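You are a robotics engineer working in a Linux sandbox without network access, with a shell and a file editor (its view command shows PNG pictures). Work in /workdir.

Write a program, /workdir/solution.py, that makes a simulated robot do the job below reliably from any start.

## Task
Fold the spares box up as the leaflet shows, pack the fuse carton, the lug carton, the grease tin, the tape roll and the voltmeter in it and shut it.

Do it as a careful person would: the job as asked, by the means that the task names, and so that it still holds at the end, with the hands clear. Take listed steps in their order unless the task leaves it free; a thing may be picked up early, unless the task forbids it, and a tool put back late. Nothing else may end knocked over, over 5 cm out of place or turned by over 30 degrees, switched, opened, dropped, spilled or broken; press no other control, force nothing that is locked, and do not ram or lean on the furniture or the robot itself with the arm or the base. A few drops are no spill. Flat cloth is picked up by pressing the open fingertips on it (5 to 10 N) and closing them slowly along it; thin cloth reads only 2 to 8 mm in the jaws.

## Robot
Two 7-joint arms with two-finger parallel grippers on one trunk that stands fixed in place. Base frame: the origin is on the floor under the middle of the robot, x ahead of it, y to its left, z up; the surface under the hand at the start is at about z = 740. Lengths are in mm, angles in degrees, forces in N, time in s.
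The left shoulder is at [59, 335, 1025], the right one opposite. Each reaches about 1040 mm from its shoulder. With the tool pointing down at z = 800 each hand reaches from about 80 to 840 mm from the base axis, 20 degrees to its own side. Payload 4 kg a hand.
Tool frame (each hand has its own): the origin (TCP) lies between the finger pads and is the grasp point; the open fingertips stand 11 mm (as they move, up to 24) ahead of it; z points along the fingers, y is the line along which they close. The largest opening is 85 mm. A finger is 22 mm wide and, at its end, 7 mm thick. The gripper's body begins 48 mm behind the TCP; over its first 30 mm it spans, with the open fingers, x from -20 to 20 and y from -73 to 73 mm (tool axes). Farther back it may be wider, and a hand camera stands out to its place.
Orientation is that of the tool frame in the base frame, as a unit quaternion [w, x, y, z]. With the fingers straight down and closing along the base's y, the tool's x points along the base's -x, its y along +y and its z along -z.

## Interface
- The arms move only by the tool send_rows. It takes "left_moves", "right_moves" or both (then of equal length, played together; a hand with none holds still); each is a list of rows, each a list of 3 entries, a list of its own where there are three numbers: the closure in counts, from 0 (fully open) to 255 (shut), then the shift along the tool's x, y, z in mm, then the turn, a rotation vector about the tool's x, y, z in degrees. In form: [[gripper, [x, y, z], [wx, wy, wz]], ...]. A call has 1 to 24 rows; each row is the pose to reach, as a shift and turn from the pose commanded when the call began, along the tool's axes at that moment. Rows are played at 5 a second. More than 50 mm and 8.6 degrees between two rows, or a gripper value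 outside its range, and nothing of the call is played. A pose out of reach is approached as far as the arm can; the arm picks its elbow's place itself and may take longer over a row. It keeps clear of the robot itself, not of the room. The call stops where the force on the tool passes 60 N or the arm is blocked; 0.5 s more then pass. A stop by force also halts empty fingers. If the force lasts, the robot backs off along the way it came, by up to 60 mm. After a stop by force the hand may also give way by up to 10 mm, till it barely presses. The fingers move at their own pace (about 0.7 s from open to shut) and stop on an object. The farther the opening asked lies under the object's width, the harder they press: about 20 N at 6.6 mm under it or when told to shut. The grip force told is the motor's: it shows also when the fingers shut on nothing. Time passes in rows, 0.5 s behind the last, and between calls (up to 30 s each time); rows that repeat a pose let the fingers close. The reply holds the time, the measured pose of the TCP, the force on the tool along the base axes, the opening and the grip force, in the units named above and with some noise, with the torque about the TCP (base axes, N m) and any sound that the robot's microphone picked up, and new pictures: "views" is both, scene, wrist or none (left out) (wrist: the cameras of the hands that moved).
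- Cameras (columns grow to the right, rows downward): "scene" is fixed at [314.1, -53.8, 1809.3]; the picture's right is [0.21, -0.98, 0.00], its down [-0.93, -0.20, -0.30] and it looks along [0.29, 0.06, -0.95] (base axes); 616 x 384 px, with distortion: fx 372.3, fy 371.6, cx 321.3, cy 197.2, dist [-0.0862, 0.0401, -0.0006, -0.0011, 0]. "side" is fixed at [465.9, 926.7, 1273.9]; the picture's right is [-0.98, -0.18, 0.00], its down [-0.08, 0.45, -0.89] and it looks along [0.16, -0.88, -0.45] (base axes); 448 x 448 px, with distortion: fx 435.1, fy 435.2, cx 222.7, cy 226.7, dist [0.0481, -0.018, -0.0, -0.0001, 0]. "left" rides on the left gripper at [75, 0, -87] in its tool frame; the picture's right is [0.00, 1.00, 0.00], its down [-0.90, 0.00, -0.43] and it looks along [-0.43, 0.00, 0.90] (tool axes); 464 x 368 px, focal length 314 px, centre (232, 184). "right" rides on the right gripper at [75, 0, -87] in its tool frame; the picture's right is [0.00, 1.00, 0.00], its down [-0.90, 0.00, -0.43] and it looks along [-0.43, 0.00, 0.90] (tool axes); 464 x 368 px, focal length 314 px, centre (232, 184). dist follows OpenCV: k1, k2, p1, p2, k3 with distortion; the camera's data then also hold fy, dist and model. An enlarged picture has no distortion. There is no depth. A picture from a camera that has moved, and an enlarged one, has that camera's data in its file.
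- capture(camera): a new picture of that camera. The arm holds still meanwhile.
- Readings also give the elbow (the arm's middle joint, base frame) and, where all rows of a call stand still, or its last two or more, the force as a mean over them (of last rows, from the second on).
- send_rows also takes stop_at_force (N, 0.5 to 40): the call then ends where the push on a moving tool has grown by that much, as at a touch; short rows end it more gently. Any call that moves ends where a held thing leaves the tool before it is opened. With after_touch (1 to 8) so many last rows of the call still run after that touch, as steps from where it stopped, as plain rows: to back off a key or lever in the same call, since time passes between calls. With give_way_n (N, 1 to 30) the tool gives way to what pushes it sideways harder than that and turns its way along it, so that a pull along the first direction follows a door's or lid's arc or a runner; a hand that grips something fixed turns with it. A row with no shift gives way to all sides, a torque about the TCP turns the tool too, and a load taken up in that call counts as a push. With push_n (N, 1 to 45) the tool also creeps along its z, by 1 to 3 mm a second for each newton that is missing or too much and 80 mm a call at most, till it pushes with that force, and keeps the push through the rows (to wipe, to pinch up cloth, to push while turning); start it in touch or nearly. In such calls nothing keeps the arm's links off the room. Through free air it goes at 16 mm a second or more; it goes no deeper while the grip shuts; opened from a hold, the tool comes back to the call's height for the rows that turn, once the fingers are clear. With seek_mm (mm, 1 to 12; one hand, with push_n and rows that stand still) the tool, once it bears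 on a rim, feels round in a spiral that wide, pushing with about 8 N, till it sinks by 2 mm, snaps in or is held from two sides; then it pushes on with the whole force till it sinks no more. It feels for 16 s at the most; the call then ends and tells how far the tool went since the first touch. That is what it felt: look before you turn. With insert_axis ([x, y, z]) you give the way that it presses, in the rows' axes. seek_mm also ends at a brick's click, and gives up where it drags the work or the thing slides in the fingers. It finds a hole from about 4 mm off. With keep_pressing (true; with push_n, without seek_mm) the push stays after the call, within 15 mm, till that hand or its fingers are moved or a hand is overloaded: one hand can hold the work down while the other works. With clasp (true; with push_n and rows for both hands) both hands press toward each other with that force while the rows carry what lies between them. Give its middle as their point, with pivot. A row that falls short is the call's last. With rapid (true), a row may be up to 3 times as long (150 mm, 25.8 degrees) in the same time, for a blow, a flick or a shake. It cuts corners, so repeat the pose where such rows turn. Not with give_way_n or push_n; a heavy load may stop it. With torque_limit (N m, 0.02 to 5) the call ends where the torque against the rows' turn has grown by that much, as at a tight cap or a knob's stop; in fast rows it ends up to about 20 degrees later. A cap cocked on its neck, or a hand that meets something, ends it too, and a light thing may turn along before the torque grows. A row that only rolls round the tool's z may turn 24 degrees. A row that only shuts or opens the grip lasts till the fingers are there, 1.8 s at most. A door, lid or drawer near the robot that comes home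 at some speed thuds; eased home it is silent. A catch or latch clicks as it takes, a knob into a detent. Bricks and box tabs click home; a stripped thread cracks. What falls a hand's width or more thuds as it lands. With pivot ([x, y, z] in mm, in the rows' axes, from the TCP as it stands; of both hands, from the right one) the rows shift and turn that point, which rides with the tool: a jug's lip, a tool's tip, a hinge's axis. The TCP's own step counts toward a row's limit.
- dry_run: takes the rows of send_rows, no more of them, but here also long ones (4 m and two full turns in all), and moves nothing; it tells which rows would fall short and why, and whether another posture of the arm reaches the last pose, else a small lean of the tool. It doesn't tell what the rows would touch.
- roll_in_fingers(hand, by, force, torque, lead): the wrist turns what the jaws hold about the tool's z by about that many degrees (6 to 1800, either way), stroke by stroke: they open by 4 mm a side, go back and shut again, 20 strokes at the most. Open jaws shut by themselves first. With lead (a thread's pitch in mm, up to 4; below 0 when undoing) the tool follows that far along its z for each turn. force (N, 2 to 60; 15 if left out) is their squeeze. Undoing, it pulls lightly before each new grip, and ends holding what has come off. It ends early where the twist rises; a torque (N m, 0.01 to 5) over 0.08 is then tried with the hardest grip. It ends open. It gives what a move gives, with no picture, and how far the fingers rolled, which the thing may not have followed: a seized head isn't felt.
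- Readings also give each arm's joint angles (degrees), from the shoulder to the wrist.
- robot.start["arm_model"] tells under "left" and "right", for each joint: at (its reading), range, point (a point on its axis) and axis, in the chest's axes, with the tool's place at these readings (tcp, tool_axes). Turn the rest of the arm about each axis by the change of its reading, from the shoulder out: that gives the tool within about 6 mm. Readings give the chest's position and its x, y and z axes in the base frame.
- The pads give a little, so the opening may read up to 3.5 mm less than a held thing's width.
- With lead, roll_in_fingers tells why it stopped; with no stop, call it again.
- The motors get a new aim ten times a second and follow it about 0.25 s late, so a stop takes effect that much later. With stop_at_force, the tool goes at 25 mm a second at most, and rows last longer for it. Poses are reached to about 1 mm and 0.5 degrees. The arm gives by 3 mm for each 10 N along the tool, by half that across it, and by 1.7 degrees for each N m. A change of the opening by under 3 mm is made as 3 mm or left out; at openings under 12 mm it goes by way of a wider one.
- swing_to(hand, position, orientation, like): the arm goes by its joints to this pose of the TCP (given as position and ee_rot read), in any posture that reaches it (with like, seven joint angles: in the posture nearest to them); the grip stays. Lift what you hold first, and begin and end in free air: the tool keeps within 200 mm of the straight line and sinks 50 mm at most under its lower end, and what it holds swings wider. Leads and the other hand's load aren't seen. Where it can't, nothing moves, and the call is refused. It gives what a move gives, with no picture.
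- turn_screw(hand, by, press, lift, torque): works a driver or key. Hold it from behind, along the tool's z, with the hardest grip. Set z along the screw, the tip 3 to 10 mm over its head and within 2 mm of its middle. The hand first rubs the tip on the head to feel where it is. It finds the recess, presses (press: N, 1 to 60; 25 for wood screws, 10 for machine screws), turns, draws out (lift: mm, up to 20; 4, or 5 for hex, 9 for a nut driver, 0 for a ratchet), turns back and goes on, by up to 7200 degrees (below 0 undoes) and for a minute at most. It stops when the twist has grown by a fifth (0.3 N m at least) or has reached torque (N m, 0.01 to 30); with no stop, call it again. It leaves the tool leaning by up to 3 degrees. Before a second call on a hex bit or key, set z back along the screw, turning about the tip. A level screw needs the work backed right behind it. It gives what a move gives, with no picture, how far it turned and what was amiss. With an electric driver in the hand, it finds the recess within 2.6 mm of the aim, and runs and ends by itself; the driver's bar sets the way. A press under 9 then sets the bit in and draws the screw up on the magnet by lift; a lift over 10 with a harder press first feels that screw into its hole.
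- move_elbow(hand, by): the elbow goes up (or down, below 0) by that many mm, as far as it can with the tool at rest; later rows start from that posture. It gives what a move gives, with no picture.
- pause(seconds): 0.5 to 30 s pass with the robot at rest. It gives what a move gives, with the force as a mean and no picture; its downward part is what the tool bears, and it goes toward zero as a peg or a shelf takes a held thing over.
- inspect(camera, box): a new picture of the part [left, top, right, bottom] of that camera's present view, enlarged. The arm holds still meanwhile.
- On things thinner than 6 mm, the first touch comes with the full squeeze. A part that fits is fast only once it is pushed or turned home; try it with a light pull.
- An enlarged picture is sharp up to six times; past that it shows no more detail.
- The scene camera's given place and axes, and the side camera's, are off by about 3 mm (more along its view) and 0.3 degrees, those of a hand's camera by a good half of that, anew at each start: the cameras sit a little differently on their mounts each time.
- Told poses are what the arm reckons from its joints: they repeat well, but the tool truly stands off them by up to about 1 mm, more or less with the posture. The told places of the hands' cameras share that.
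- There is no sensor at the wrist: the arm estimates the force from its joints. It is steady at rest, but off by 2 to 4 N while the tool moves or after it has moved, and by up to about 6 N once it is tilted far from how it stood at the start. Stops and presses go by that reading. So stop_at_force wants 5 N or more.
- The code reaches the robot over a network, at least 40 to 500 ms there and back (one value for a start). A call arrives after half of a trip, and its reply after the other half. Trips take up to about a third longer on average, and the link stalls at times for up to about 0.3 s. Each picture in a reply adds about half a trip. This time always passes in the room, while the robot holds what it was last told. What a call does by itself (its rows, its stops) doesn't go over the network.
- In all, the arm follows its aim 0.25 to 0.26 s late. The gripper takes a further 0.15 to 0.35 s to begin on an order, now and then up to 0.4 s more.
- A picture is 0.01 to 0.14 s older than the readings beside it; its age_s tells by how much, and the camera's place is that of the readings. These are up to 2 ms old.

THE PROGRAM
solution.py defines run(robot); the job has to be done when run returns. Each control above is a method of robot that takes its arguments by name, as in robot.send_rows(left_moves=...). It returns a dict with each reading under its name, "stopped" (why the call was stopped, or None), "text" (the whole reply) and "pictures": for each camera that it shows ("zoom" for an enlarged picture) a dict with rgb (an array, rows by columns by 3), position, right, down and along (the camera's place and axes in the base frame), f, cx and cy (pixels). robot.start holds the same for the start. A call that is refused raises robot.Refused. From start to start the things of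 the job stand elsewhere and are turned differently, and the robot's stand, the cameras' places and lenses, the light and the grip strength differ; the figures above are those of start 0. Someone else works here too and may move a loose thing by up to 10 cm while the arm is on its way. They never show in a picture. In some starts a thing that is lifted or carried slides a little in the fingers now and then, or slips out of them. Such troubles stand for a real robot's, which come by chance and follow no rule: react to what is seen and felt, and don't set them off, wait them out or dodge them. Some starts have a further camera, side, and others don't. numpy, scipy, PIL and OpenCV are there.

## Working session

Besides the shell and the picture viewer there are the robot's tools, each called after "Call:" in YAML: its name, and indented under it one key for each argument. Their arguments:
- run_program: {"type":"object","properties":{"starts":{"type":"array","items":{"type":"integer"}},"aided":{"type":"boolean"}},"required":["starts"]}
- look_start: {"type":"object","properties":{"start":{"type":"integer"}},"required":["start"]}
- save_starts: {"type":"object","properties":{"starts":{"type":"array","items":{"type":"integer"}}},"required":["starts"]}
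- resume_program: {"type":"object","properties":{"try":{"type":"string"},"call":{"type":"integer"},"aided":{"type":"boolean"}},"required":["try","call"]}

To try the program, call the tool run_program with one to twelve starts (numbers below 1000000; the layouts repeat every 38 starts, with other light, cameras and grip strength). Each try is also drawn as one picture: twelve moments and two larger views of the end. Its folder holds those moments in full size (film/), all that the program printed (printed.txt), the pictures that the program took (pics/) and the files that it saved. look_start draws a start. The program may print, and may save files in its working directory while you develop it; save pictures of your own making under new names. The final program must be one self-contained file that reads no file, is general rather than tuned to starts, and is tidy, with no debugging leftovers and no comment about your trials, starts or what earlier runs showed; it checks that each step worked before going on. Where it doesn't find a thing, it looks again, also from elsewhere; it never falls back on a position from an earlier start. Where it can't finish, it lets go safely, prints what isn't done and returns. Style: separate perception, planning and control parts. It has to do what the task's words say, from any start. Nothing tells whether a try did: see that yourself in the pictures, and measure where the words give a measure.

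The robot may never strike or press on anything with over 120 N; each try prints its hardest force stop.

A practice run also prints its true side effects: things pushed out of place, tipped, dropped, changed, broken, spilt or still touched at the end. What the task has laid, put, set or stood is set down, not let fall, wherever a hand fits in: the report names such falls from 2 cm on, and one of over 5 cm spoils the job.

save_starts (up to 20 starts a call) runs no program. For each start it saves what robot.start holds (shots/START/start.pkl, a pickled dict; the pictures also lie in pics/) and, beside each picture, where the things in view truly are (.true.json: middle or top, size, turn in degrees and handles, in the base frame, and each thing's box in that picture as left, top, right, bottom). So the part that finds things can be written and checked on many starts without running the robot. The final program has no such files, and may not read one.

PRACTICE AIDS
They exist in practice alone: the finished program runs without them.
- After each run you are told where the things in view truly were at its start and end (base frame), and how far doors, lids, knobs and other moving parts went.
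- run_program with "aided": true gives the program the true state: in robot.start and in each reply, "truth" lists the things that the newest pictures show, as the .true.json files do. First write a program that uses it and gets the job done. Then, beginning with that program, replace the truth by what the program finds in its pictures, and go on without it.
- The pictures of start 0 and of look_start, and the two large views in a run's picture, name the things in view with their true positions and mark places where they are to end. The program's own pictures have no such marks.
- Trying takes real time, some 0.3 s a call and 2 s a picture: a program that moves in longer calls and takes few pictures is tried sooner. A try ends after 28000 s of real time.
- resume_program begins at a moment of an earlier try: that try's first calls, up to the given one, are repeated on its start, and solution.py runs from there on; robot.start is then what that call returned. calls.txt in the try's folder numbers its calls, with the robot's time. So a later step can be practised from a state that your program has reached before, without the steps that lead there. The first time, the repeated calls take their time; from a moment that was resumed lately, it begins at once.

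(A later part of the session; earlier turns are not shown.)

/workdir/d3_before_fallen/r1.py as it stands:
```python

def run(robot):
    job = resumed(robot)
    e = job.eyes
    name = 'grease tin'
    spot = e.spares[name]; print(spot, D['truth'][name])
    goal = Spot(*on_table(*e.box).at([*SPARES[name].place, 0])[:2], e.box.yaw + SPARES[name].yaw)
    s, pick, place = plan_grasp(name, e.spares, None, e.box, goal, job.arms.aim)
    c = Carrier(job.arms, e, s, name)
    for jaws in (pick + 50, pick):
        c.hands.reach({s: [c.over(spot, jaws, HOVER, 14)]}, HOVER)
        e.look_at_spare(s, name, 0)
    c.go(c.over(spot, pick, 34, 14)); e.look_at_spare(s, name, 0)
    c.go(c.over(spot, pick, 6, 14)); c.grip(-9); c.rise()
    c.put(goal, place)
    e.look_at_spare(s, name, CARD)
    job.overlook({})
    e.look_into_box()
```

Call:
run_program:
  starts: [136,83,89,147,60,137]
  aided: true

```text
start 136: the program ran to its end; ended at 512 s after 237 calls; force stops 0; side effects: none; picture: runs/065_start136/film.png
truly, at the start (base frame, mm): spares box middle [427.0, -103.0, 741.0], turned -88.0 degrees; fuse carton middle [301.0, 156.0, 749.0], turned 49.0 degrees; spares box inside top [429.0, -103.0, 743.0], turned -88.0 degrees; lug carton middle [526.0, 138.0, 750.0], turned 157.0 degrees; grease tin middle [423.0, 106.0, 749.0], turned 167.0 degrees; tape roll middle [319.0, -334.0, 749.0], turned 117.0 degrees; voltmeter middle [438.0, -432.0, 750.0], turned 118.0 degrees; spares box right back ear middle [528.0, -222.0, 741.0], turned to 0.0 degrees (shut 90.0, open 0.0); spares box right side middle [432.0, -227.0, 741.0], turned to 0.0 degrees (shut 90.0, open 0.0); spares box left side middle [422.0, 21.0, 741.0], turned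 to 0.0 degrees (shut 90.0, open 0.0); spares box right lid wing middle [623.0, -209.0, 741.0], turned to 0.0 degrees (shut 90.0, open 0.0); spares box left back ear middle [518.0, 25.0, 741.0], turned to 0.0 degrees (shut 90.0, open 0.0); spares box right front ear middle [333.0, -231.0, 741.0], turned to -0.0 degrees (shut 90.0, open 0.0); spares box left front ear middle [323.0, 17.0, 741.0], turned to -0.0 degrees (shut 90.0, open 0.0); spares box left lid wing middle [613.0, 19.0, 741.0], turned to 0.0 degrees (shut 90.0, open 0.0); spares box back wall middle [524.0, -99.0, 741.0], turned to -0.0 degrees (shut 90.0, open 0.0)
truly, at the end (base frame, mm): spares box middle [493.0, -178.0, 741.0], turned -88.0 degrees; fuse carton middle [463.0, -225.0, 752.0], turned 93.0 degrees; spares box inside top [495.0, -177.0, 743.0], turned -88.0 degrees; lug carton middle [458.0, -137.0, 753.0], turned 92.0 degrees; grease tin middle [518.0, -118.0, 752.0], turned 160.0 degrees; tape roll middle [522.0, -173.0, 752.0], turned -164.0 degrees; voltmeter middle [520.0, -238.0, 753.0], turned 2.0 degrees; spares box right back ear middle [567.0, -251.0, 764.0], turned to 89.4 degrees (shut 90.0, open 0.0); spares box left back ear middle [561.0, -99.0, 764.0], turned to 89.4 degrees (shut 90.0, open 0.0); spares box right lid wing middle [501.0, -275.0, 767.0], turned to 87.6 degrees (shut 90.0, open 0.0); spares box left lid wing middle [493.0, -80.0, 767.0], turned to 87.6 degrees (shut 90.0, open 0.0); spares box right side middle [497.0, -279.0, 764.0], turned to 89.4 degrees (shut 90.0, open 0.0); spares box left side middle [489.0, -76.0, 764.0], turned to 89.4 degrees (shut 90.0, open 0.0); spares box lid middle [499.0, -177.0, 784.0], turned to 93.6 degrees (shut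 90.0, open 0.0); spares box back wall middle [568.0, -175.0, 764.0], turned to 88.2 degrees (shut 90.0, open 0.0); spares box right front ear middle [425.0, -253.0, 764.0], turned to 89.6 degrees (shut 90.0, open 0.0)
truly, parts that move: spares box right back ear turns from 90 (shut) to 0 (open) degrees: 0 at the start, -30.3 to 149.9 on the way, 89.4 at the end; spares box right side turns from 90 (shut) to 0 (open) degrees: 0 at the start, -0.2 to 147.4 on the way, 89.4 at the end; spares box left side turns from 90 (shut) to 0 (open) degrees: 0 at the start, -0.1 to 146.1 on the way, 89.4 at the end; spares box right lid wing turns from 90 (shut) to 0 (open) degrees: 0 at the start, 0 to 148.6 on the way, 87.6 at the end; spares box left back ear turns from 90 (shut) to 0 (open) degrees: 0 at the start, -27.8 to 151.9 on the way, 89.4 at the end; spares box right front ear turns from 90 (shut) to 0 (open) degrees: -0 at the start, -30.4 to 153.1 on the way, 89.6 at the end; spares box left front ear turns from 90 (shut) to 0 (open) degrees: -0 at the start, -27.8 to 151.6 on the way, 89.6 at the end; spares box left lid wing turns from 90 (shut) to 0 (open) degrees: 0 at the start, 0 to 150.6 on the way, 87.6 at the end
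#80 209s send_ L(-101,32,10) F(0,-1,-0) op3 j-32,19,89,-43 E423,150,1139 R(-64,-64,9) F(0,1,0) op23 j-47,47,25,28 E369,-410,1299 lfe=90 ls=90 lbe=88 iw=76 fw=88 wt=86 rfe=90 B500,-172,742/-90/0 stopped in row 11 (right hand): the held thing left the tool; the commanded pose is now the measured one
The box is folded, packed and shut.

start 83: the program ran to its end; ended at 522 s after 250 calls; force stops 0; side effects: none; picture: runs/065_start83/film.png
truly, at the start (base frame, mm): spares box middle [524.0, -95.0, 741.0], turned -96.0 degrees; fuse carton middle [402.0, 148.0, 749.0], turned 51.0 degrees; spares box inside top [525.0, -95.0, 743.0], turned -96.0 degrees; lug carton middle [503.0, 160.0, 750.0], turned -3.0 degrees; grease tin middle [329.0, 48.0, 749.0], turned 172.0 degrees; tape roll middle [524.0, -355.0, 749.0], turned 11.0 degrees; voltmeter middle [368.0, -374.0, 750.0], turned 116.0 degrees; spares box right side middle [510.0, -219.0, 741.0], turned to 0.0 degrees (shut 90.0, open 0.0); spares box right back ear middle [606.0, -229.0, 741.0], turned to 0.0 degrees (shut 90.0, open 0.0); spares box right front ear middle [411.0, -208.0, 741.0], turned to -0.0 degrees (shut 90.0, open 0.0); spares box left front ear middle [439.0, 39.0, 741.0], turned to -0.0 degrees (shut 90.0, open 0.0); spares box right lid wing middle [701.0, -230.0, 741.0], turned to 0.0 degrees (shut 90.0, open 0.0); spares box left side middle [537.0, 28.0, 741.0], turned to 0.0 degrees (shut 90.0, open 0.0); spares box back wall middle [620.0, -106.0, 741.0], turned to -0.0 degrees (shut 90.0, open 0.0); spares box front wall middle [428.0, -85.0, 741.0], turned to -0.0 degrees (shut 90.0, open 0.0); spares box wall top middle [402.0, -82.0, 741.0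], turned to -0.0 degrees (shut 90.0, open 0.0)
truly, at the end (base frame, mm): spares box middle [486.0, -170.0, 741.0], turned -89.0 degrees; fuse carton middle [453.0, -216.0, 752.0], turned 91.0 degrees; spares box inside top [488.0, -170.0, 743.0], turned -89.0 degrees; lug carton middle [454.0, -128.0, 753.0], turned 91.0 degrees; grease tin middle [511.0, -109.0, 752.0], turned 163.0 degrees; tape roll middle [517.0, -165.0, 752.0], turned 46.0 degrees; voltmeter middle [511.0, -229.0, 753.0], turned 1.0 degrees; spares box left back ear middle [555.0, -92.0, 764.0], turned to 89.5 degrees (shut 90.0, open 0.0); spares box right back ear middle [559.0, -245.0, 764.0], turned to 89.4 degrees (shut 90.0, open 0.0); spares box left lid wing middle [488.0, -73.0, 766.0], turned to 90.8 degrees (shut 90.0, open 0.0); spares box right lid wing middle [493.0, -268.0, 767.0], turned to 87.6 degrees (shut 90.0, open 0.0); spares box left side middle [484.0, -68.0, 764.0], turned to 89.5 degrees (shut 90.0, open 0.0); spares box right side middle [489.0, -272.0, 764.0], turned to 89.5 degrees (shut 90.0, open 0.0); spares box lid middle [492.0, -170.0, 784.0], turned to 93.8 degrees (shut 90.0, open 0.0); spares box back wall middle [561.0, -168.0, 764.0], turned to 88.5 degrees (shut 90.0, open 0.0); spares box left front ear middle [414.0, -99.0, 764.0], turned to 89.6 degrees (shut 90.0, open 0.0)
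truly, parts that move: spares box right side turns from 90 (shut) to 0 (open) degrees: 0 at the start, -0.1 to 148.6 on the way, 89.5 at the end; spares box right back ear turns from 90 (shut) to 0 (open) degrees: 0 at the start, -35.7 to 150.6 on the way, 89.4 at the end; spares box right front ear turns from 90 (shut) to 0 (open) degrees: -0 at the start, -35.8 to 149.9 on the way, 89.6 at the end; spares box left front ear turns from 90 (shut) to 0 (open) degrees: -0 at the start, -27.9 to 152 on the way, 89.6 at the end; spares box right lid wing turns from 90 (shut) to 0 (open) degrees: 0 at the start, 0 to 148.2 on the way, 87.6 at the end; spares box left side turns from 90 (shut) to 0 (open) degrees: 0 at the start, -0.1 to 146.7 on the way, 89.5 at the end; spares box back wall turns from 90 (shut) to 0 (open) degrees: -0 at the start, -0.2 to 90.5 on the way, 88.5 at the end; spares box front wall turns from 90 (shut) to 0 (open) degrees: -0 at the start, -0 to 90.8 on the way, 89.3 at the end
The box is folded, packed and shut.

start 89: the program ran to its end; ended at 480 s after 249 calls; force stops 0; side effects: none; picture: runs/065_start89/film.png
truly, at the start (base frame, mm): spares box middle [589.0, -6.0, 741.0], turned -145.0 degrees; fuse carton middle [425.0, 455.0, 749.0], turned -85.0 degrees; spares box inside top [590.0, -7.0, 743.0], turned -145.0 degrees; lug carton middle [539.0, 327.0, 750.0], turned -56.0 degrees; grease tin middle [426.0, 209.0, 749.0], turned -67.0 degrees; tape roll middle [328.0, 86.0, 749.0], turned 4.0 degrees; voltmeter middle [366.0, -142.0, 750.0], turned 131.0 degrees; spares box right side middle [487.0, -76.0, 741.0], turned to 0.0 degrees (shut 90.0, open 0.0); spares box right front ear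 middle [431.0, 6.0, 741.0], turned to -0.0 degrees (shut 90.0, open 0.0); spares box right back ear middle [542.0, -155.0, 741.0], turned to 0.0 degrees (shut 90.0, open 0.0); spares box front wall middle [534.0, 74.0, 741.0], turned to -0.0 degrees (shut 90.0, open 0.0); spares box wall top middle [519.0, 95.0, 741.0], turned to -0.0 degrees (shut 90.0, open 0.0); spares box inner wall middle [505.0, 116.0, 741.0], turned to 0.0 degrees (shut 90.0, open 0.0); spares box back wall middle [644.0, -85.0, 741.0], turned to -0.0 degrees (shut 90.0, open 0.0); spares box right lid wing middle [604.0, -228.0, 741.0], turned to 0.0 degrees (shut 90.0, open 0.0); spares box left side middle [691.0, 65.0, 741.0], turned to 0.0 degrees (shut 90.0, open 0.0)
truly, at the end (base frame, mm): spares box middle [494.0, -82.0, 741.0], turned -89.0 degrees; fuse carton middle [461.0, -129.0, 752.0], turned -89.0 degrees; spares box inside top [496.0, -82.0, 743.0], turned -89.0 degrees; lug carton middle [461.0, -40.0, 753.0], turned -89.0 degrees; grease tin middle [520.0, -22.0, 752.0], turned -31.0 degrees; tape roll middle [523.0, -76.0, 752.0], turned 4.0 degrees; voltmeter middle [520.0, -142.0, 753.0], turned 1.0 degrees; spares box right back ear middle [566.0, -157.0, 764.0], turned to 89.5 degrees (shut 90.0, open 0.0); spares box left back ear middle [563.0, -5.0, 764.0], turned to 89.5 degrees (shut 90.0, open 0.0); spares box left lid wing middle [496.0, 14.0, 766.0], turned to 92.0 degrees (shut 90.0, open 0.0); spares box right lid wing middle [499.0, -180.0, 766.0], turned to 87.6 degrees (shut 90.0, open 0.0); spares box left side middle [492.0, 20.0, 764.0], turned to 89.6 degrees (shut 90.0, open 0.0); spares box right side middle [496.0, -184.0, 764.0], turned to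 89.5 degrees (shut 90.0, open 0.0); spares box lid middle [500.0, -82.0, 783.0], turned to 94.0 degrees (shut 90.0, open 0.0); spares box back wall middle [568.0, -81.0, 764.0], turned to 88.7 degrees (shut 90.0, open 0.0); spares box left front ear middle [422.0, -10.0, 764.0], turned to 89.6 degrees (shut 90.0, open 0.0)
truly, parts that move: spares box right side turns from 90 (shut) to 0 (open) degrees: 0 at the start, -0.2 to 147.4 on the way, 89.5 at the end; spares box right front ear turns from 90 (shut) to 0 (open) degrees: -0 at the start, -30.5 to 152.3 on the way, 89.6 at the end; spares box right back ear turns from 90 (shut) to 0 (open) degrees: 0 at the start, -30.5 to 152.3 on the way, 89.5 at the end; spares box front wall turns from 90 (shut) to 0 (open) degrees: -0 at the start, -0 to 90.8 on the way, 89.3 at the end; spares box wall top turns from 90 (shut) to 0 (open) degrees: -0 at the start, -0 to 92.5 on the way, 87.5 at the end; spares box inner wall turns from 90 (shut) to 0 (open) degrees: 0 at the start, 0 to 109.3 on the way, 91.6 at the end; spares box back wall turns from 90 (shut) to 0 (open) degrees: -0 at the start, -0.2 to 90.5 on the way, 88.7 at the end; spares box right lid wing turns from 90 (shut) to 0 (open) degrees: 0 at the start, 0 to 153.5 on the way, 87.6 at the end
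#103 227s send_ L(-102,30,10) F(-1,-2,2) op3 j-31,19,80,-40 E431,223,1192 R(-63,-64,9) F(-2,0,0) op25 j-46,46,27,19 E388,-337,1288 lfe=90 ls=90 lbe=87 iw=68 fw=89 wt=92 rfe=90 B502,-82,742/-90/0 stopped in row 12 (right hand): the held thing left the tool; the commanded pose is now the measured one
The box is folded, packed and shut.

start 147: the program ran to its end; ended at 574 s after 255 calls; force stops 0; side effects: none; picture: runs/065_start147/film.png
truly, at the start (base frame, mm): spares box middle [518.0, -137.0, 741.0], turned 172.0 degrees; fuse carton middle [378.0, 139.0, 749.0], turned 11.0 degrees; spares box inside top [518.0, -138.0, 743.0], turned 172.0 degrees; lug carton middle [496.0, 261.0, 750.0], turned -10.0 degrees; grease tin middle [560.0, 105.0, 749.0], turned -57.0 degrees; tape roll middle [308.0, -359.0, 749.0], turned -166.0 degrees; voltmeter middle [301.0, -267.0, 750.0], turned -139.0 degrees; spares box back wall middle [504.0, -233.0, 741.0], turned to -0.0 degrees (shut 90.0, open 0.0); spares box lid middle [492.0, -323.0, 741.0], turned to 0.0 degrees (shut 90.0, open 0.0); spares box right lid wing middle [378.0, -310.0, 741.0], turned to 0.0 degrees (shut 90.0, open 0.0); spares box right back ear middle [382.0, -215.0, 741.0], turned to 0.0 degrees (shut 90.0, open 0.0); spares box lid flap middle [479.0, -409.0, 741.0], turned to 0.0 degrees (shut 90.0, open 0.0); spares box left lid wing middle [604.0, -342.0, 741.0], turned to 0.0 degrees (shut 90.0, open 0.0); spares box left back ear middle [627.0, -249.0, 741.0], turned to 0.0 degrees (shut 90.0, open 0.0); spares box right side middle [395.0, -119.0, 741.0], turned to 0.0 degrees (shut 90.0, open 0.0); spares box right front ear middle [409.0, -21.0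, 741.0], turned to -0.0 degrees (shut 90.0, open 0.0)
truly, at the end (base frame, mm): spares box middle [478.0, -154.0, 741.0], turned -89.0 degrees; fuse carton middle [447.0, -199.0, 752.0], turned 92.0 degrees; spares box inside top [479.0, -154.0, 743.0], turned -89.0 degrees; lug carton middle [448.0, -112.0, 753.0], turned -88.0 degrees; grease tin middle [506.0, -94.0, 752.0], turned -21.0 degrees; tape roll middle [505.0, -146.0, 752.0], turned -122.0 degrees; voltmeter middle [506.0, -214.0, 753.0], turned -179.0 degrees; spares box left back ear middle [547.0, -76.0, 764.0], turned to 89.5 degrees (shut 90.0, open 0.0); spares box right back ear middle [550.0, -229.0, 764.0], turned to 89.5 degrees (shut 90.0, open 0.0); spares box left lid wing middle [479.0, -56.0, 766.0], turned to 88.1 degrees (shut 90.0, open 0.0); spares box right lid wing middle [483.0, -252.0, 766.0], turned to 87.6 degrees (shut 90.0, open 0.0); spares box left side middle [476.0, -52.0, 764.0], turned to 89.6 degrees (shut 90.0, open 0.0); spares box right side middle [479.0, -256.0, 764.0], turned to 89.4 degrees (shut 90.0, open 0.0); spares box lid middle [483.0, -154.0, 784.0], turned to 93.2 degrees (shut 90.0, open 0.0); spares box back wall middle [552.0, -153.0, 764.0], turned to 89.2 degrees (shut 90.0, open 0.0); spares box left front ear middle [405.0, -82.0, 764.0], turned to 89.6 degrees (shut 90.0, open 0.0)
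truly, parts that move: spares box back wall turns from 90 (shut) to 0 (open) degrees: -0 at the start, -0.3 to 90.5 on the way, 89.2 at the end; spares box lid turns from 90 (shut) to 0 (open) degrees: 0 at the start, -0.5 to 93.2 on the way, 93.2 at the end; spares box right lid wing turns from 90 (shut) to 0 (open) degrees: 0 at the start, 0 to 149.4 on the way, 87.6 at the end; spares box right back ear turns from 90 (shut) to 0 (open) degrees: 0 at the start, -27.9 to 151.2 on the way, 89.5 at the end; spares box lid flap turns from 90 (shut) to 0 (open) degrees: 0 at the start, -1.7 to 111.4 on the way, 86.8 at the end; spares box left lid wing turns from 90 (shut) to 0 (open) degrees: 0 at the start, 0 to 152.6 on the way, 88.1 at the end; spares box left back ear turns from 90 (shut) to 0 (open) degrees: 0 at the start, -27.9 to 150.5 on the way, 89.5 at the end; spares box right side turns from 90 (shut) to 0 (open) degrees: 0 at the start, -0.2 to 146.7 on the way, 89.4 at the end
The box is folded, packed and shut.

start 60: the program ran to its end; ended at 444 s after 221 calls; force stops 0; side effects: none; picture: runs/065_start60/film.png
truly, at the start (base frame, mm): spares box middle [427.0, -103.0, 741.0], turned -88.0 degrees; fuse carton middle [301.0, 156.0, 749.0], turned 49.0 degrees; spares box inside top [429.0, -103.0, 743.0], turned -88.0 degrees; lug carton middle [526.0, 138.0, 750.0], turned 157.0 degrees; grease tin middle [423.0, 106.0, 749.0], turned 167.0 degrees; tape roll middle [319.0, -334.0, 749.0], turned 117.0 degrees; voltmeter middle [438.0, -432.0, 750.0], turned 118.0 degrees; spares box left side middle [422.0, 21.0, 741.0], turned to 0.0 degrees (shut 90.0, open 0.0); spares box left front ear middle [323.0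, 17.0, 741.0], turned to -0.0 degrees (shut 90.0, open 0.0); spares box left back ear middle [518.0, 25.0, 741.0], turned to 0.0 degrees (shut 90.0, open 0.0); spares box front wall middle [330.0, -107.0, 741.0], turned to -0.0 degrees (shut 90.0, open 0.0); spares box wall top middle [305.0, -108.0, 741.0], turned to -0.0 degrees (shut 90.0, open 0.0); spares box inner wall middle [279.0, -109.0, 741.0], turned to 0.0 degrees (shut 90.0, open 0.0); spares box back wall middle [524.0, -99.0, 741.0], turned to -0.0 degrees (shut 90.0, open 0.0); spares box right back ear middle [528.0, -222.0, 741.0], turned to 0.0 degrees (shut 90.0, open 0.0); spares box right side middle [432.0, -227.0, 741.0], turned to 0.0 degrees (shut 90.0, open 0.0)
truly, at the end (base frame, mm): spares box middle [488.0, -172.0, 741.0], turned -89.0 degrees; fuse carton middle [457.0, -218.0, 752.0], turned 91.0 degrees; spares box inside top [489.0, -172.0, 743.0], turned -89.0 degrees; lug carton middle [455.0, -129.0, 753.0], turned -90.0 degrees; grease tin middle [515.0, -112.0, 752.0], turned 158.0 degrees; tape roll middle [517.0, -167.0, 752.0], turned -163.0 degrees; voltmeter middle [513.0, -233.0, 753.0], turned 1.0 degrees; spares box right back ear middle [559.0, -248.0, 764.0], turned to 89.5 degrees (shut 90.0, open 0.0); spares box left back ear middle [558.0, -95.0, 764.0], turned to 89.5 degrees (shut 90.0, open 0.0); spares box left lid wing middle [490.0, -75.0, 767.0], turned to 87.7 degrees (shut 90.0, open 0.0); spares box right lid wing middle [492.0, -270.0, 767.0], turned to 87.6 degrees (shut 90.0, open 0.0); spares box left side middle [487.0, -71.0, 764.0], turned to 89.8 degrees (shut 90.0, open 0.0); spares box right side middle [489.0, -274.0, 764.0], turned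 to 89.4 degrees (shut 90.0, open 0.0); spares box lid middle [493.0, -172.0, 784.0], turned to 93.4 degrees (shut 90.0, open 0.0); spares box back wall middle [562.0, -172.0, 764.0], turned to 88.8 degrees (shut 90.0, open 0.0); spares box left front ear middle [416.0, -100.0, 764.0], turned to 89.6 degrees (shut 90.0, open 0.0)
truly, parts that move: spares box left side turns from 90 (shut) to 0 (open) degrees: 0 at the start, -0.1 to 146.7 on the way, 89.8 at the end; spares box left front ear turns from 90 (shut) to 0 (open) degrees: -0 at the start, -27.9 to 152.9 on the way, 89.6 at the end; spares box left back ear turns from 90 (shut) to 0 (open) degrees: 0 at the start, -27.9 to 152.1 on the way, 89.5 at the end; spares box front wall turns from 90 (shut) to 0 (open) degrees: -0 at the start, -0 to 90.8 on the way, 89.4 at the end; spares box wall top turns from 90 (shut) to 0 (open) degrees: -0 at the start, -0 to 92.1 on the way, 86.1 at the end; spares box inner wall turns from 90 (shut) to 0 (open) degrees: 0 at the start, 0 to 109.7 on the way, 93 at the end; spares box back wall turns from 90 (shut) to 0 (open) degrees: -0 at the start, -0.1 to 90.5 on the way, 88.8 at the end; spares box right back ear turns from 90 (shut) to 0 (open) degrees: 0 at the start, -33.1 to 152.5 on the way, 89.5 at the end
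The box is folded, packed and shut.

start 137: the program ran to its end; ended at 567 s after 311 calls; force stops 0; side effects: none; picture: runs/065_start137/film.png
truly, at the start (base frame, mm): spares box middle [633.0, -25.0, 741.0], turned 105.0 degrees; fuse carton middle [573.0, 242.0, 749.0], turned 114.0 degrees; spares box inside top [632.0, -26.0, 743.0], turned 105.0 degrees; lug carton middle [399.0, 223.0, 750.0], turned 36.0 degrees; grease tin middle [694.0, 214.0, 749.0], turned -19.0 degrees; tape roll middle [384.0, -280.0, 749.0], turned 174.0 degrees; voltmeter middle [515.0, -303.0, 750.0], turned -104.0 degrees; spares box left lid wing middle [479.0, -185.0, 741.0], turned to 0.0 degrees (shut 90.0, open 0.0); spares box left back ear middle [573.0, -170.0, 741.0], turned to 0.0 degrees (shut 90.0, open 0.0); spares box lid middle [452.0, -74.0, 741.0], turned to 0.0 degrees (shut 90.0, open 0.0); spares box back wall middle [540.0, -50.0, 741.0], turned to -0.0 degrees (shut 90.0, open 0.0); spares box left side middle [666.0, -145.0, 741.0], turned to 0.0 degrees (shut 90.0, open 0.0); spares box lid flap middle [367.0, -97.0, 741.0], turned to 0.0 degrees (shut 90.0, open 0.0); spares box right back ear middle [508.0, 69.0, 741.0], turned to 0.0 degrees (shut 90.0, open 0.0); spares box right side middle [601.0, 95.0, 741.0], turned to 0.0 degrees (shut 90.0, open 0.0); spares box right lid wing middle [419.0, 35.0, 741.0], turned to 0.0 degrees (shut 90.0, open 0.0)
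truly, at the end (base frame, mm): spares box middle [497.0, -100.0, 741.0], turned -90.0 degrees; fuse carton middle [466.0, -143.0, 752.0], turned 90.0 degrees; spares box inside top [499.0, -100.0, 743.0], turned -90.0 degrees; lug carton middle [465.0, -55.0, 753.0], turned 90.0 degrees; grease tin middle [526.0, -39.0, 752.0], turned -104.0 degrees; tape roll middle [527.0, -92.0, 752.0], turned -149.0 degrees; voltmeter middle [523.0, -159.0, 753.0], turned -180.0 degrees; spares box right back ear middle [568.0, -176.0, 764.0], turned to 89.5 degrees (shut 90.0, open 0.0); spares box left back ear middle [568.0, -24.0, 764.0], turned to 89.5 degrees (shut 90.0, open 0.0); spares box left lid wing middle [500.0, -3.0, 767.0], turned to 90.7 degrees (shut 90.0, open 0.0); spares box right lid wing middle [500.0, -198.0, 767.0], turned to 87.9 degrees (shut 90.0, open 0.0); spares box left side middle [497.0, 2.0, 764.0], turned to 89.8 degrees (shut 90.0, open 0.0); spares box right side middle [497.0, -202.0, 764.0], turned to 89.4 degrees (shut 90.0, open 0.0); spares box lid middle [502.0, -100.0, 784.0], turned to 92.6 degrees (shut 90.0, open 0.0); spares box back wall middle [571.0, -100.0, 764.0], turned to 89.6 degrees (shut 90.0, open 0.0); spares box right front ear middle [426.0, -173.0, 764.0], turned to 89.6 degrees (shut 90.0, open 0.0)
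truly, parts that move: spares box left lid wing turns from 90 (shut) to 0 (open) degrees: 0 at the start, 0 to 158.4 on the way, 90.7 at the end; spares box left back ear turns from 90 (shut) to 0 (open) degrees: 0 at the start, -27.9 to 151.8 on the way, 89.5 at the end; spares box lid turns from 90 (shut) to 0 (open) degrees: 0 at the start, -0.9 to 92.6 on the way, 92.6 at the end; spares box back wall turns from 90 (shut) to 0 (open) degrees: -0 at the start, -0.3 to 90.5 on the way, 89.6 at the end; spares box left side turns from 90 (shut) to 0 (open) degrees: 0 at the start, -0.2 to 146.6 on the way, 89.8 at the end; spares box lid flap turns from 90 (shut) to 0 (open) degrees: 0 at the start, 0 to 111.9 on the way, 87.5 at the end; spares box right back ear turns from 90 (shut) to 0 (open) degrees: 0 at the start, -32.6 to 149.8 on the way, 89.5 at the end; spares box right side turns from 90 (shut) to 0 (open) degrees: 0 at the start, -0.2 to 147.9 on the way, 89.4 at the end
#137 265s send_ L(-102,34,10) F(-0,0,1) op3 j-36,22,81,-42 E436,220,1179 R(-62,-66,11) F(-1,2,-0) op19 j-45,44,25,21 E380,-345,1298 lfe=90 lbe=88 ls=90 iw=86 fw=89 wt=80 rfe=90 B497,-98,742/-91/0 stopped in row 15 (right hand): the held thing left the tool; the commanded pose is now the measured one
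#151 298s send_ L(-102,31,10) F(-1,-1,0) op3 j-33,20,81,-41 E433,215,1182 R(-63,-65,10) F(0,2,-0) op25 j-45,45,26,21 E383,-348,1294 lfe=90 ls=90 lbe=88 iw=90 fw=88 wt=71 rfe=89 B498,-100,742/-91/0 stopped in row 12 (right hand): the held thing left the tool; the commanded pose is now the measured one
#165 331s send_ L(-102,32,11) F(-2,-1,0) op3 j-33,20,82,-41 E434,212,1179 R(-63,-67,10) F(1,3,-1) op18 j-45,44,26,21 E383,-347,1294 lfe=90 ls=90 lbe=88 iw=102 fw=89 wt=67 rfe=90 B499,-99,742/-91/0 stopped in row 15 (right hand): the held thing left the tool; the commanded pose is now the measured one
The box is folded, packed and shut.
```

```bash
cd /workdir; grep -n "roll_front_wall" runs/065_start*/log.txt; sed -n '/> roll_front_wall/,/> fold_flap/p' runs/065_start137/log.txt | sed 's/ j[-0-9,]* E[-0-9,]*//g' | cut -c1-260
```

```text
runs/065_start136/log.txt:78:> roll_front_wall
runs/065_start137/log.txt:138:> roll_front_wall
runs/065_start147/log.txt:110:> roll_front_wall
runs/065_start60/log.txt:76:> roll_front_wall
runs/065_start83/log.txt:100:> roll_front_wall
runs/065_start89/log.txt:104:> roll_front_wall
> roll_front_wall
#129 242s send_ L(-104,34,10) F(-1,1,0) op50 R(-55,-183,9) F(-0,-1,0) lbe=88 ls=77 lfe=89 B495,-99,742/-90/0 
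#130 244s send_ L(-101,34,11) F(-0,0,1) op3 R(-53,-183,9) F(-0,-1,0) lbe=88 ls=90 lfe=89 B495,-97,742/-90/0 
#131 246s send_ L(-101,34,10) F(-4,-3,21) op3 R(-58,-156,9) F(1,-5,0) lbe=88 ls=90 iw=8 wt=10 lfe=89 fw=16 rfe=87 B500,-98,741/-89/0 
#132 252s send_ L(-102,34,10) F(-3,-1,20) op3 R(-73,-29,39) F(-1,1,6) lbe=88 ls=90 lfe=97 iw=54 wt=59 fw=91 rfe=96 B499,-98,741/-90/0 
#133 253s send_ L(-102,34,10) F(-3,-1,21) op3 R(-73,-32,20) F(-2,3,4) lbe=88 ls=90 lfe=90 iw=54 wt=84 fw=90 rfe=93 B499,-98,741/-90/0 
#134 256s pause L(-102,34,10) F(-3,-1,20) op3 R(-73,-32,19) F(-2,2,3) lbe=88 ls=90 lfe=90 iw=53 wt=85 fw=90 rfe=93 B499,-98,741/-90/0 
#135 258s send_ L(-102,34,10) F(-3,-1,20) op3 R(-63,-112,96) F(0,0,0) lbe=88 ls=90 iw=28 wt=46 lfe=89 fw=51 rfe=87 B499,-98,741/-90/0 
> squeeze_front_wall
#136 262s send_ L(-102,34,10) F(-3,-1,20) op3 R(-63,-55,8) F(-2,1,2) op43 lfe=90 lbe=88 ls=90 iw=47 fw=88 wt=87 rfe=89 B499,-98,741/-90/0 
#137 265s send_ L(-102,34,10) F(-0,0,1) op3 R(-62,-66,11) F(-1,2,-0) op19 lfe=90 lbe=88 ls=90 iw=86 fw=89 wt=80 rfe=90 B497,-98,742/-91/0 stopped in row 15 (right hand): the held thing left the tool; the commanded pose is now the measured one
#138 268s send_ L(-102,35,10) F(-2,-1,22) op3 R(-64,-69,11) F(-0,4,3) op10 lfe=90 lbe=88 ls=90 iw=109 fw=90 wt=70 rfe=90 B497,-99,741/-90/0 
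#139 270s send_ L(-102,35,10) F(-2,-1,22) op3 R(-64,-70,11) F(-2,2,1) op45 lfe=90 lbe=88 ls=90 fw=88 iw=86 wt=69 rfe=89 B497,-99,741/-90/0 
> press_tabs
#140 274s send_ L(-102,35,10) F(-2,-1,22) op3 R(-12,-71,63) F(-1,1,-1) iw=59 lbe=88 ls=90 wt=48 fw=50 lfe=89 rfe=88 rs=85 B497,-99,741/-90/0 
#141 276s send_ L(-103,32,9) F(-0,1,1) op40 R(-13,-70,63) F(-1,2,-1) iw=59 ls=84 lbe=88 wt=48 fw=50 lfe=89 rfe=87 rs=84 B497,-99,741/-90/0 
#142 281s send_ L(-101,60,188) F(-1,2,1) R(100,60,189) F(-2,3,0) lbe=88 rbe=86 ls=84 rs=84 lfe=89 rfe=87 iw=59 B497,-99,741/-90/0 
  drift 1.7 1.2
look24 #144 281s/507 look_at_box B(497,-98,270)e(-0,1,-0) True q66 fw=50/50 wt=82/48 iw=97/59 ls=85/84 rs=90/84 clicks=0 [0.6]
#145 283s swing L(-101,60,190) F(0,1,1) R(100,60,189) F(-1,3,0) rbe=86 lbe=88 rs=84 ls=84 lfe=89 rfe=87 iw=59 B497,-99,741/-90/0 
#146 284s swing L(-101,60,190) F(-0,1,1) R(99,60,190) F(-1,3,-0) rbe=86 lbe=88 rs=84 ls=84 lfe=89 rfe=87 iw=59 B497,-99,741/-90/0 
#147 289s send_ L(-103,33,11) F(-0,-0,-2) op50 R(-64,-120,95) F(1,1,0) ls=84 lbe=88 iw=59 wt=48 lfe=89 fw=50 rfe=87 B497,-99,741/-90/0 
#148 290s send_ L(-101,33,10) F(-1,0,-1) op3 R(-63,-120,95) F(1,1,0) ls=90 lbe=88 iw=59 wt=48 lfe=89 fw=50 rfe=87 B497,-98,742/-90/0 
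#149 291s send_ L(-102,33,10) F(-6,-6,20) op3 R(-64,-120,95) F(1,1,0) ls=90 lbe=88 iw=59 wt=48 lfe=89 fw=50 rfe=87 B497,-99,741/-90/0 
> squeeze_front_wall
#150 295s send_ L(-102,31,10) F(-5,-4,20) op3 R(-63,-57,7) F(-1,-0,2) op43 lfe=89 ls=90 lbe=88 iw=75 fw=87 wt=58 rfe=89 B498,-99,741/-91/0 
#151 298s send_ L(-102,31,10) F(-1,-1,0) op3 R(-63,-65,10) F(0,2,-0) op25 lfe=90 ls=90 lbe=88 iw=90 fw=88 wt=71 rfe=89 B498,-100,742/-91/0 stopped in row 12 (right hand): the held thing left the tool; the commanded pose is now the measured one
#152 301s send_ L(-102,31,10) F(-3,-4,22) op3 R(-63,-71,10) F(-1,3,0) op9 lfe=90 ls=90 lbe=88 iw=110 fw=90 wt=70 rfe=90 B498,-100,742/-91/0 
#153 304s send_ L(-102,31,10) F(-3,-4,22) op3 R(-64,-72,11) F(-1,1,2) op45 lfe=89 ls=90 lbe=88 fw=88 iw=87 wt=68 rfe=89 B498,-100,741/-91/0 
> press_tabs
#154 308s send_ L(-102,31,10) F(-3,-4,22) op3 R(-12,-72,63) F(0,2,-1) iw=62 ls=90 lbe=88 wt=48 fw=50 lfe=88 rfe=87 rs=85 B498,-100,741/-91/0 
#155 309s send_ L(-104,31,10) F(-0,1,-0) op40 R(-12,-71,63) F(0,2,-1) iw=62 ls=84 lbe=88 wt=48 fw=50 lfe=88 rfe=87 rs=84 B498,-100,741/-91/0 
#156 313s send_ L(-103,59,190) F(-1,1,0) R(98,59,190) F(-1,1,0) rbe=86 lbe=88 rs=84 ls=84 rfe=87 lfe=88 iw=62 B498,-100,741/-91/0 
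  drift 1.4 0.8
look25 #158 313s/567 look_at_box B(498,-98,269)e(0,2,0) True q66 fw=53/50 wt=54/48 iw=97/62 ls=86/84 rs=88/84 clicks=0 [0.5]
#159 316s swing L(-103,58,190) F(-1,-0,0) R(98,59,190) F(-1,1,0) rbe=86 lbe=88 rs=84 ls=84 rfe=87 lfe=88 iw=62 B498,-100,741/-91/0 
#160 316s swing L(-103,58,191) F(-1,-0,0) R(98,60,189) F(-1,1,-0) rbe=86 lbe=88 rs=84 ls=84 rfe=87 lfe=88 iw=62 B498,-100,741/-91/0 
#161 321s send_ L(-105,32,10) F(-0,-0,0) op50 R(-64,-120,95) F(1,0,-1) ls=84 lbe=88 wt=48 iw=62 lfe=88 fw=50 rfe=87 B498,-100,741/-91/0 
#162 322s send_ L(-101,32,11) F(-0,0,-0) op3 R(-62,-120,95) F(1,0,-1) ls=90 lbe=88 wt=48 iw=62 lfe=88 fw=50 rfe=87 B498,-98,742/-91/0 
#163 323s send_ L(-101,32,10) F(-5,-5,22) op3 R(-62,-121,95) F(1,0,-1) ls=90 lbe=88 wt=48 iw=62 lfe=88 fw=50 rfe=87 B498,-98,741/-91/0 
> squeeze_front_wall
#164 327s send_ L(-102,32,10) F(-4,-4,22) op3 R(-63,-56,8) F(-1,-0,3) op41 lfe=90 ls=90 lbe=88 iw=77 fw=89 wt=57 rfe=91 B499,-99,741/-91/0 
#165 331s send_ L(-102,32,11) F(-2,-1,0) op3 R(-63,-67,10) F(1,3,-1) op18 lfe=90 ls=90 lbe=88 iw=102 fw=89 wt=67 rfe=90 B499,-99,742/-91/0 stopped in row 15 (right hand): the held thing left the tool; the commanded pose is now the measured one
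#166 333s send_ L(-101,33,10) F(-5,-5,22) op3 R(-63,-71,11) F(1,4,0) op9 lfe=90 ls=90 lbe=88 iw=110 fw=90 wt=70 rfe=90 B499,-99,742/-91/0 
#167 336s send_ L(-102,33,10) F(-5,-4,22) op3 R(-64,-71,11) F(0,2,0) op46 lfe=90 ls=90 lbe=88 iw=108 fw=90 wt=70 rfe=90 B499,-100,741/-91/0 
> press_tabs
#168 340s send_ L(-102,33,10) F(-5,-4,22) op3 R(-13,-71,63) F(-1,1,-0) wt=89 ls=90 lbe=88 iw=90 fw=89 lfe=90 rfe=90 rs=89 B499,-100,741/-91/0  heard: click, click
#169 341s send_ L(-103,32,9) F(-1,-1,-0) op40 R(-13,-71,63) F(-1,1,-0) wt=89 ls=90 lbe=88 iw=90 fw=89 lfe=90 rfe=90 rs=89 B499,-100,741/-91/0 
#170 346s send_ L(-103,58,189) F(-1,-0,1) R(97,60,190) F(-1,1,-0) rbe=86 lbe=88 ls=90 rs=89 lfe=90 rfe=90 wt=89 B499,-100,741/-91/0 
  drift 1.2 0.8
look26 #172 346s/633 look_at_box B(500,-98,269)e(1,2,-0) True q68 fw=90/89 wt=82/89 iw=97/90 ls=92/90 rs=94/89 clicks=2 [0.4]
#173 347s swing L(-102,60,190) F(-0,-0,-0) R(98,60,190) F(-1,1,-0) rbe=86 lbe=88 rs=89 ls=90 rfe=90 lfe=90 wt=89 B499,-100,741/-91/0 
#174 348s swing L(-102,59,190) F(-0,-1,-0) R(98,59,190) F(-1,3,0) rbe=86 lbe=88 rs=89 ls=90 rfe=90 lfe=90 wt=89 B499,-100,741/-91/0 
> fold_flap
```

```bash
cd /workdir; for s in 136 83 60; do echo == $s; sed -n '/> roll_front_wall/,/> fold_flap/p' runs/065_start$s/log.txt | sed 's/ j[-0-9,]* E[-0-9,]*//g' | cut -c1-230 | head -18; done
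```

```text
== 136
> roll_front_wall
#72 185s send_ L(-102,32,10) F(0,-2,-1) op50 R(-53,-185,9) F(1,-0,1) lbe=88 ls=76 lfe=87 B498,-170,741/-90/0 
#73 186s send_ L(-101,32,10) F(1,-2,0) op3 R(-54,-186,9) F(1,-0,1) ls=90 lbe=88 lfe=87 B499,-171,742/-90/0 
#74 190s send_ L(-101,31,10) F(-2,-2,18) op3 R(-58,-158,9) F(-1,-3,-1) ls=90 lbe=88 iw=8 wt=10 lfe=87 fw=15 rfe=88 B503,-172,741/-89/0 
#75 195s send_ L(-101,32,9) F(-1,-1,17) op3 R(-75,-30,40) F(-1,-2,6) ls=90 lbe=88 lfe=96 iw=53 wt=60 fw=91 rfe=96 B503,-172,741/-89/0 
#76 197s send_ L(-101,32,9) F(-1,-1,17) op3 R(-75,-34,20) F(0,1,5) ls=90 lfe=90 lbe=88 iw=53 wt=87 fw=89 rfe=91 B503,-172,741/-89/0 
#77 200s pause L(-102,30,9) F(-1,-1,17) op3 R(-74,-36,20) F(1,1,4) ls=90 lfe=90 lbe=88 iw=52 wt=88 fw=88 rfe=90 B503,-172,741/-90/0 
#78 202s send_ L(-102,30,9) F(-0,-1,17) op3 R(-65,-115,96) F(-0,-1,-1) ls=90 lbe=88 iw=28 wt=48 lfe=87 fw=50 rfe=88 B503,-172,741/-90/0 
> squeeze_front_wall
#79 206s send_ L(-102,30,9) F(-1,-1,17) op3 R(-64,-57,9) F(2,2,3) op43 lfe=89 ls=90 lbe=88 iw=49 fw=87 wt=87 rfe=89 B503,-172,741/-90/0 
#80 209s send_ L(-101,32,10) F(0,-1,-0) op3 R(-64,-64,9) F(0,1,0) op23 lfe=90 ls=90 lbe=88 iw=76 fw=88 wt=86 rfe=90 B500,-172,742/-90/0 stopped in row 11 (right hand): the held thing left the tool; the commanded pose is now the me
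#81 213s send_ L(-102,31,8) F(1,-3,19) op3 R(-65,-72,12) F(1,4,1) op9 lfe=90 ls=90 lbe=88 iw=109 fw=90 wt=71 rfe=90 B500,-173,742/-91/0 
#82 216s send_ L(-102,31,8) F(1,-3,19) op3 R(-64,-73,11) F(1,-1,1) op45 lfe=90 ls=90 lbe=88 iw=106 fw=90 wt=72 rfe=90 B500,-173,741/-91/0 
> press_tabs
#83 220s send_ L(-102,31,8) F(1,-3,18) op3 R(-13,-73,63) F(1,-2,1) wt=89 ls=89 lbe=88 iw=90 fw=89 lfe=90 rfe=90 rs=89 B500,-173,741/-91/0  heard: click, click
#84 222s send_ L(-101,32,9) F(0,0,-0) op40 R(-11,-71,64) F(1,-1,0) wt=89 ls=90 lbe=88 iw=90 fw=89 lfe=90 rfe=90 rs=89 B499,-170,742/-90/0 
#85 226s send_ L(-100,60,189) F(1,-1,0) R(100,59,190) F(2,-1,-1) lbe=88 rbe=86 ls=90 rs=89 lfe=90 rfe=90 wt=89 B499,-170,742/-90/0 
  drift 1.0 1.0
== 83
> roll_front_wall
#90 212s send_ L(-102,32,10) F(-0,1,2) op50 R(-52,-185,9) F(1,-0,0) lbe=87 ls=78 lfe=87 B491,-159,742/-90/0 
#91 213s send_ L(-102,32,10) F(-0,1,1) op3 R(-53,-185,9) F(1,-0,0) ls=90 lbe=87 lfe=87 B491,-160,741/-90/0 
#92 217s send_ L(-101,32,10) F(-6,-3,23) op3 R(-57,-157,9) F(1,-3,-1) ls=90 lbe=87 iw=8 wt=9 lfe=87 fw=16 rfe=86 B495,-160,741/-89/0 
#93 222s send_ L(-102,30,10) F(-4,-1,21) op3 R(-73,-31,39) F(1,-2,4) ls=90 lbe=87 lfe=96 iw=50 wt=62 fw=91 rfe=96 B495,-160,741/-90/0 
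#94 224s send_ L(-101,30,10) F(-4,-1,22) op3 R(-73,-34,20) F(1,2,3) ls=90 lbe=87 lfe=90 iw=50 wt=86 fw=90 rfe=93 B495,-160,741/-90/0 
#95 227s pause L(-101,31,10) F(-4,-1,22) op3 R(-72,-33,19) F(1,1,3) ls=90 lfe=90 lbe=87 iw=48 wt=89 fw=89 rfe=91 B494,-160,741/-90/0 
#96 229s send_ L(-101,31,10) F(-4,-1,21) op3 R(-64,-113,95) F(0,-2,-1) ls=90 lbe=87 iw=26 wt=48 lfe=88 fw=50 rfe=86 B494,-160,741/-90/0 
> squeeze_front_wall
#97 233s send_ L(-101,31,10) F(-4,-1,22) op3 R(-63,-56,8) F(0,1,3) op42 lfe=89 ls=90 lbe=87 iw=46 fw=87 wt=89 rfe=89 B494,-160,741/-90/0 
#98 238s send_ L(-102,32,10) F(-3,-2,22) op3 R(-64,-70,11) F(1,3,2) op9 lfe=90 ls=90 lbe=87 iw=109 fw=90 wt=71 rfe=90 B492,-161,741/-90/0 
#99 241s send_ L(-102,32,10) F(-3,-2,22) op3 R(-64,-72,11) F(1,0,-0) op45 lfe=90 ls=90 lbe=87 iw=105 fw=90 wt=74 rfe=90 B492,-161,741/-90/0 
> press_tabs
#100 246s send_ L(-102,32,10) F(-3,-1,22) op3 R(-12,-71,63) F(1,-1,-1) ls=90 wt=89 lbe=87 iw=90 fw=89 lfe=90 rfe=90 rs=89 B492,-161,741/-90/0  heard: click, click
#101 247s send_ L(-104,31,10) F(-1,-0,1) op40 R(-13,-71,63) F(1,-1,-1) ls=90 wt=89 lbe=87 iw=90 fw=89 lfe=90 rfe=90 rs=89 B492,-162,741/-90/0 
#102 252s send_ L(-103,59,190) F(0,-1,0) R(97,59,190) F(-1,-0,-0) rbe=87 lbe=87 ls=90 rs=89 lfe=90 rfe=90 wt=89 B492,-162,741/-90/0 
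  drift 0.5 0.5
look16 #104 252s/433 look_at_box B(491,-163,270)e(-1,-1,-0) True q73 fw=90/89 wt=82/89 iw=97/90 ls=90/90 rs=91/89 clicks=2 [0.4]
== 60
> roll_front_wall
#68 168s send_ L(-102,31,10) F(1,2,-0) op50 R(-53,-186,9) F(-3,-2,1) lbe=88 ls=78 lfe=87 B496,-170,741/-90/0 
#69 169s send_ L(-102,31,10) F(0,1,-0) op3 R(-53,-186,9) F(-3,-2,1) ls=90 lbe=88 lfe=87 B496,-170,742/-90/0 
#70 172s send_ L(-101,31,10) F(-1,-1,19) op3 R(-56,-158,9) F(-3,-6,0) ls=90 lbe=88 iw=8 wt=9 fw=15 lfe=87 rfe=86 B500,-170,741/-89/0 
#71 177s send_ L(-102,31,10) F(-1,-0,18) op3 R(-72,-31,40) F(-1,0,4) ls=90 lbe=88 lfe=96 iw=51 wt=62 fw=91 rfe=96 B499,-170,741/-90/0 
#72 179s send_ L(-102,31,10) F(-1,-0,18) op3 R(-72,-35,20) F(-1,2,3) ls=90 lfe=90 lbe=88 iw=50 wt=90 fw=89 rfe=91 B499,-170,741/-90/0 
#73 182s pause L(-102,31,10) F(-1,-0,18) op3 R(-72,-35,20) F(-1,1,3) ls=90 lfe=90 lbe=88 iw=49 wt=91 fw=88 rfe=90 B499,-170,741/-90/0 
#74 184s send_ L(-102,31,10) F(-1,-0,18) op3 R(-62,-114,95) F(-2,0,-0) ls=90 lbe=88 iw=26 wt=49 lfe=88 fw=49 rfe=86 B499,-170,741/-90/0 
> squeeze_front_wall
#75 187s send_ L(-101,31,10) F(-1,-0,18) op3 R(-62,-57,7) F(-0,4,1) op42 lfe=90 ls=90 lbe=88 iw=45 fw=88 wt=92 rfe=89 B499,-170,741/-90/0 
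#76 193s send_ L(-101,32,9) F(-1,-2,19) op3 R(-63,-71,11) F(-0,5,0) op9 lfe=90 ls=90 lbe=87 iw=110 fw=90 wt=70 rfe=90 B497,-171,742/-90/0 
#77 196s send_ L(-101,32,9) F(-1,-2,19) op3 R(-63,-71,12) F(-0,1,-0) op46 lfe=90 ls=90 lbe=87 iw=105 fw=90 wt=74 rfe=90 B497,-171,741/-90/0 
> press_tabs
#78 200s send_ L(-101,32,9) F(-1,-2,19) op3 R(-11,-72,63) F(-2,2,-0) wt=88 ls=90 lbe=87 iw=92 fw=89 lfe=90 rfe=90 rs=89 B497,-171,741/-90/0  heard: click, click
#79 201s send_ L(-102,31,10) F(0,1,-1) op40 R(-11,-71,63) F(-2,1,-1) wt=88 ls=90 lbe=87 iw=92 fw=89 lfe=90 rfe=90 rs=89 B496,-170,741/-90/0 
#80 206s send_ L(-101,59,190) F(2,2,-1) R(99,59,190) F(-0,0,-1) rbe=88 lbe=87 ls=90 rs=89 rfe=90 lfe=90 wt=88 B496,-170,741/-90/0 
  drift 0.6 0.8
look11 #82 206s/377 look_at_box B(494,-169,270)e(-2,1,-0) True q73 fw=91/89 wt=82/88 iw=97/92 ls=93/90 rs=91/89 clicks=2 [0.5]
```

```bash
cd /workdir; cat d3/res.py d3/r1.py; sed -n 134,142p runs/065_start137/calls.txt | cut -c1-200; ls runs/065_start137 | head -50
```

```text
def resumed(robot, dx=0, dy=0, dyaw=0):
    job = Job(robot); remember(robot.start)
    for c in ('left', 'right', 'scene'): job.arms.picture(c)
    T, tb = _tr(); e = job.eyes
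    e.box = Spot(tb.x + dx, tb.y + dy, tb.yaw + dyaw); e.angles = {k[11:]: t['now'] for k, t in T.items() if 'now' in t}
    e.spares = {k: Spot(*T[k]['centre'][:2], T[k]['yaw']) for k in SPARES if k in T}
    job.arms.aim = {s: p.gripping(SHUT if job.arms.opening(s) < 2 else p.grip) for s, p in job.arms.aim.items()}
    return job

def run(robot):
    job = resumed(robot)
    e = job.eyes
    e.angles = {**dict.fromkeys(both('side', 'front ear', 'back ear'), 86)}
    job.survey(); job.overlook({})
    job.lock_front_wall()
    job.survey(); job.overlook({})
    job.fold_lid()
134 256.0 s pause
135 258.0 s send_rows
136 261.5 s send_rows
137 265.3 s send_rows
138 267.9 s send_rows
139 270.4 s send_rows
140 274.4 s send_rows
141 275.6 s send_rows
142 280.9 s send_rows
calls.txt
film
film.png
log.txt
look01.pkl
look02.pkl
look03.pkl
look04.pkl
look05.pkl
look06.pkl
look07.pkl
look08.pkl
look09.pkl
look10.pkl
look11.pkl
look12.pkl
look13.pkl
look14.pkl
look15.pkl
look16.pkl
look17.pkl
look18.pkl
look19.pkl
look20.pkl
look21.pkl
look22.pkl
look23.pkl
look24.pkl
look25.pkl
look26.pkl
look27.pkl
look28.pkl
look29.pkl
look30.pkl
look31.pkl
look32.pkl
look33.pkl
look34.pkl
look35.pkl
look36.pkl
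look37.pkl
look38.pkl
look39.pkl
look40.pkl
look41.pkl
look42.pkl
look43.pkl
look44.pkl
look45.pkl
look46.pkl
```

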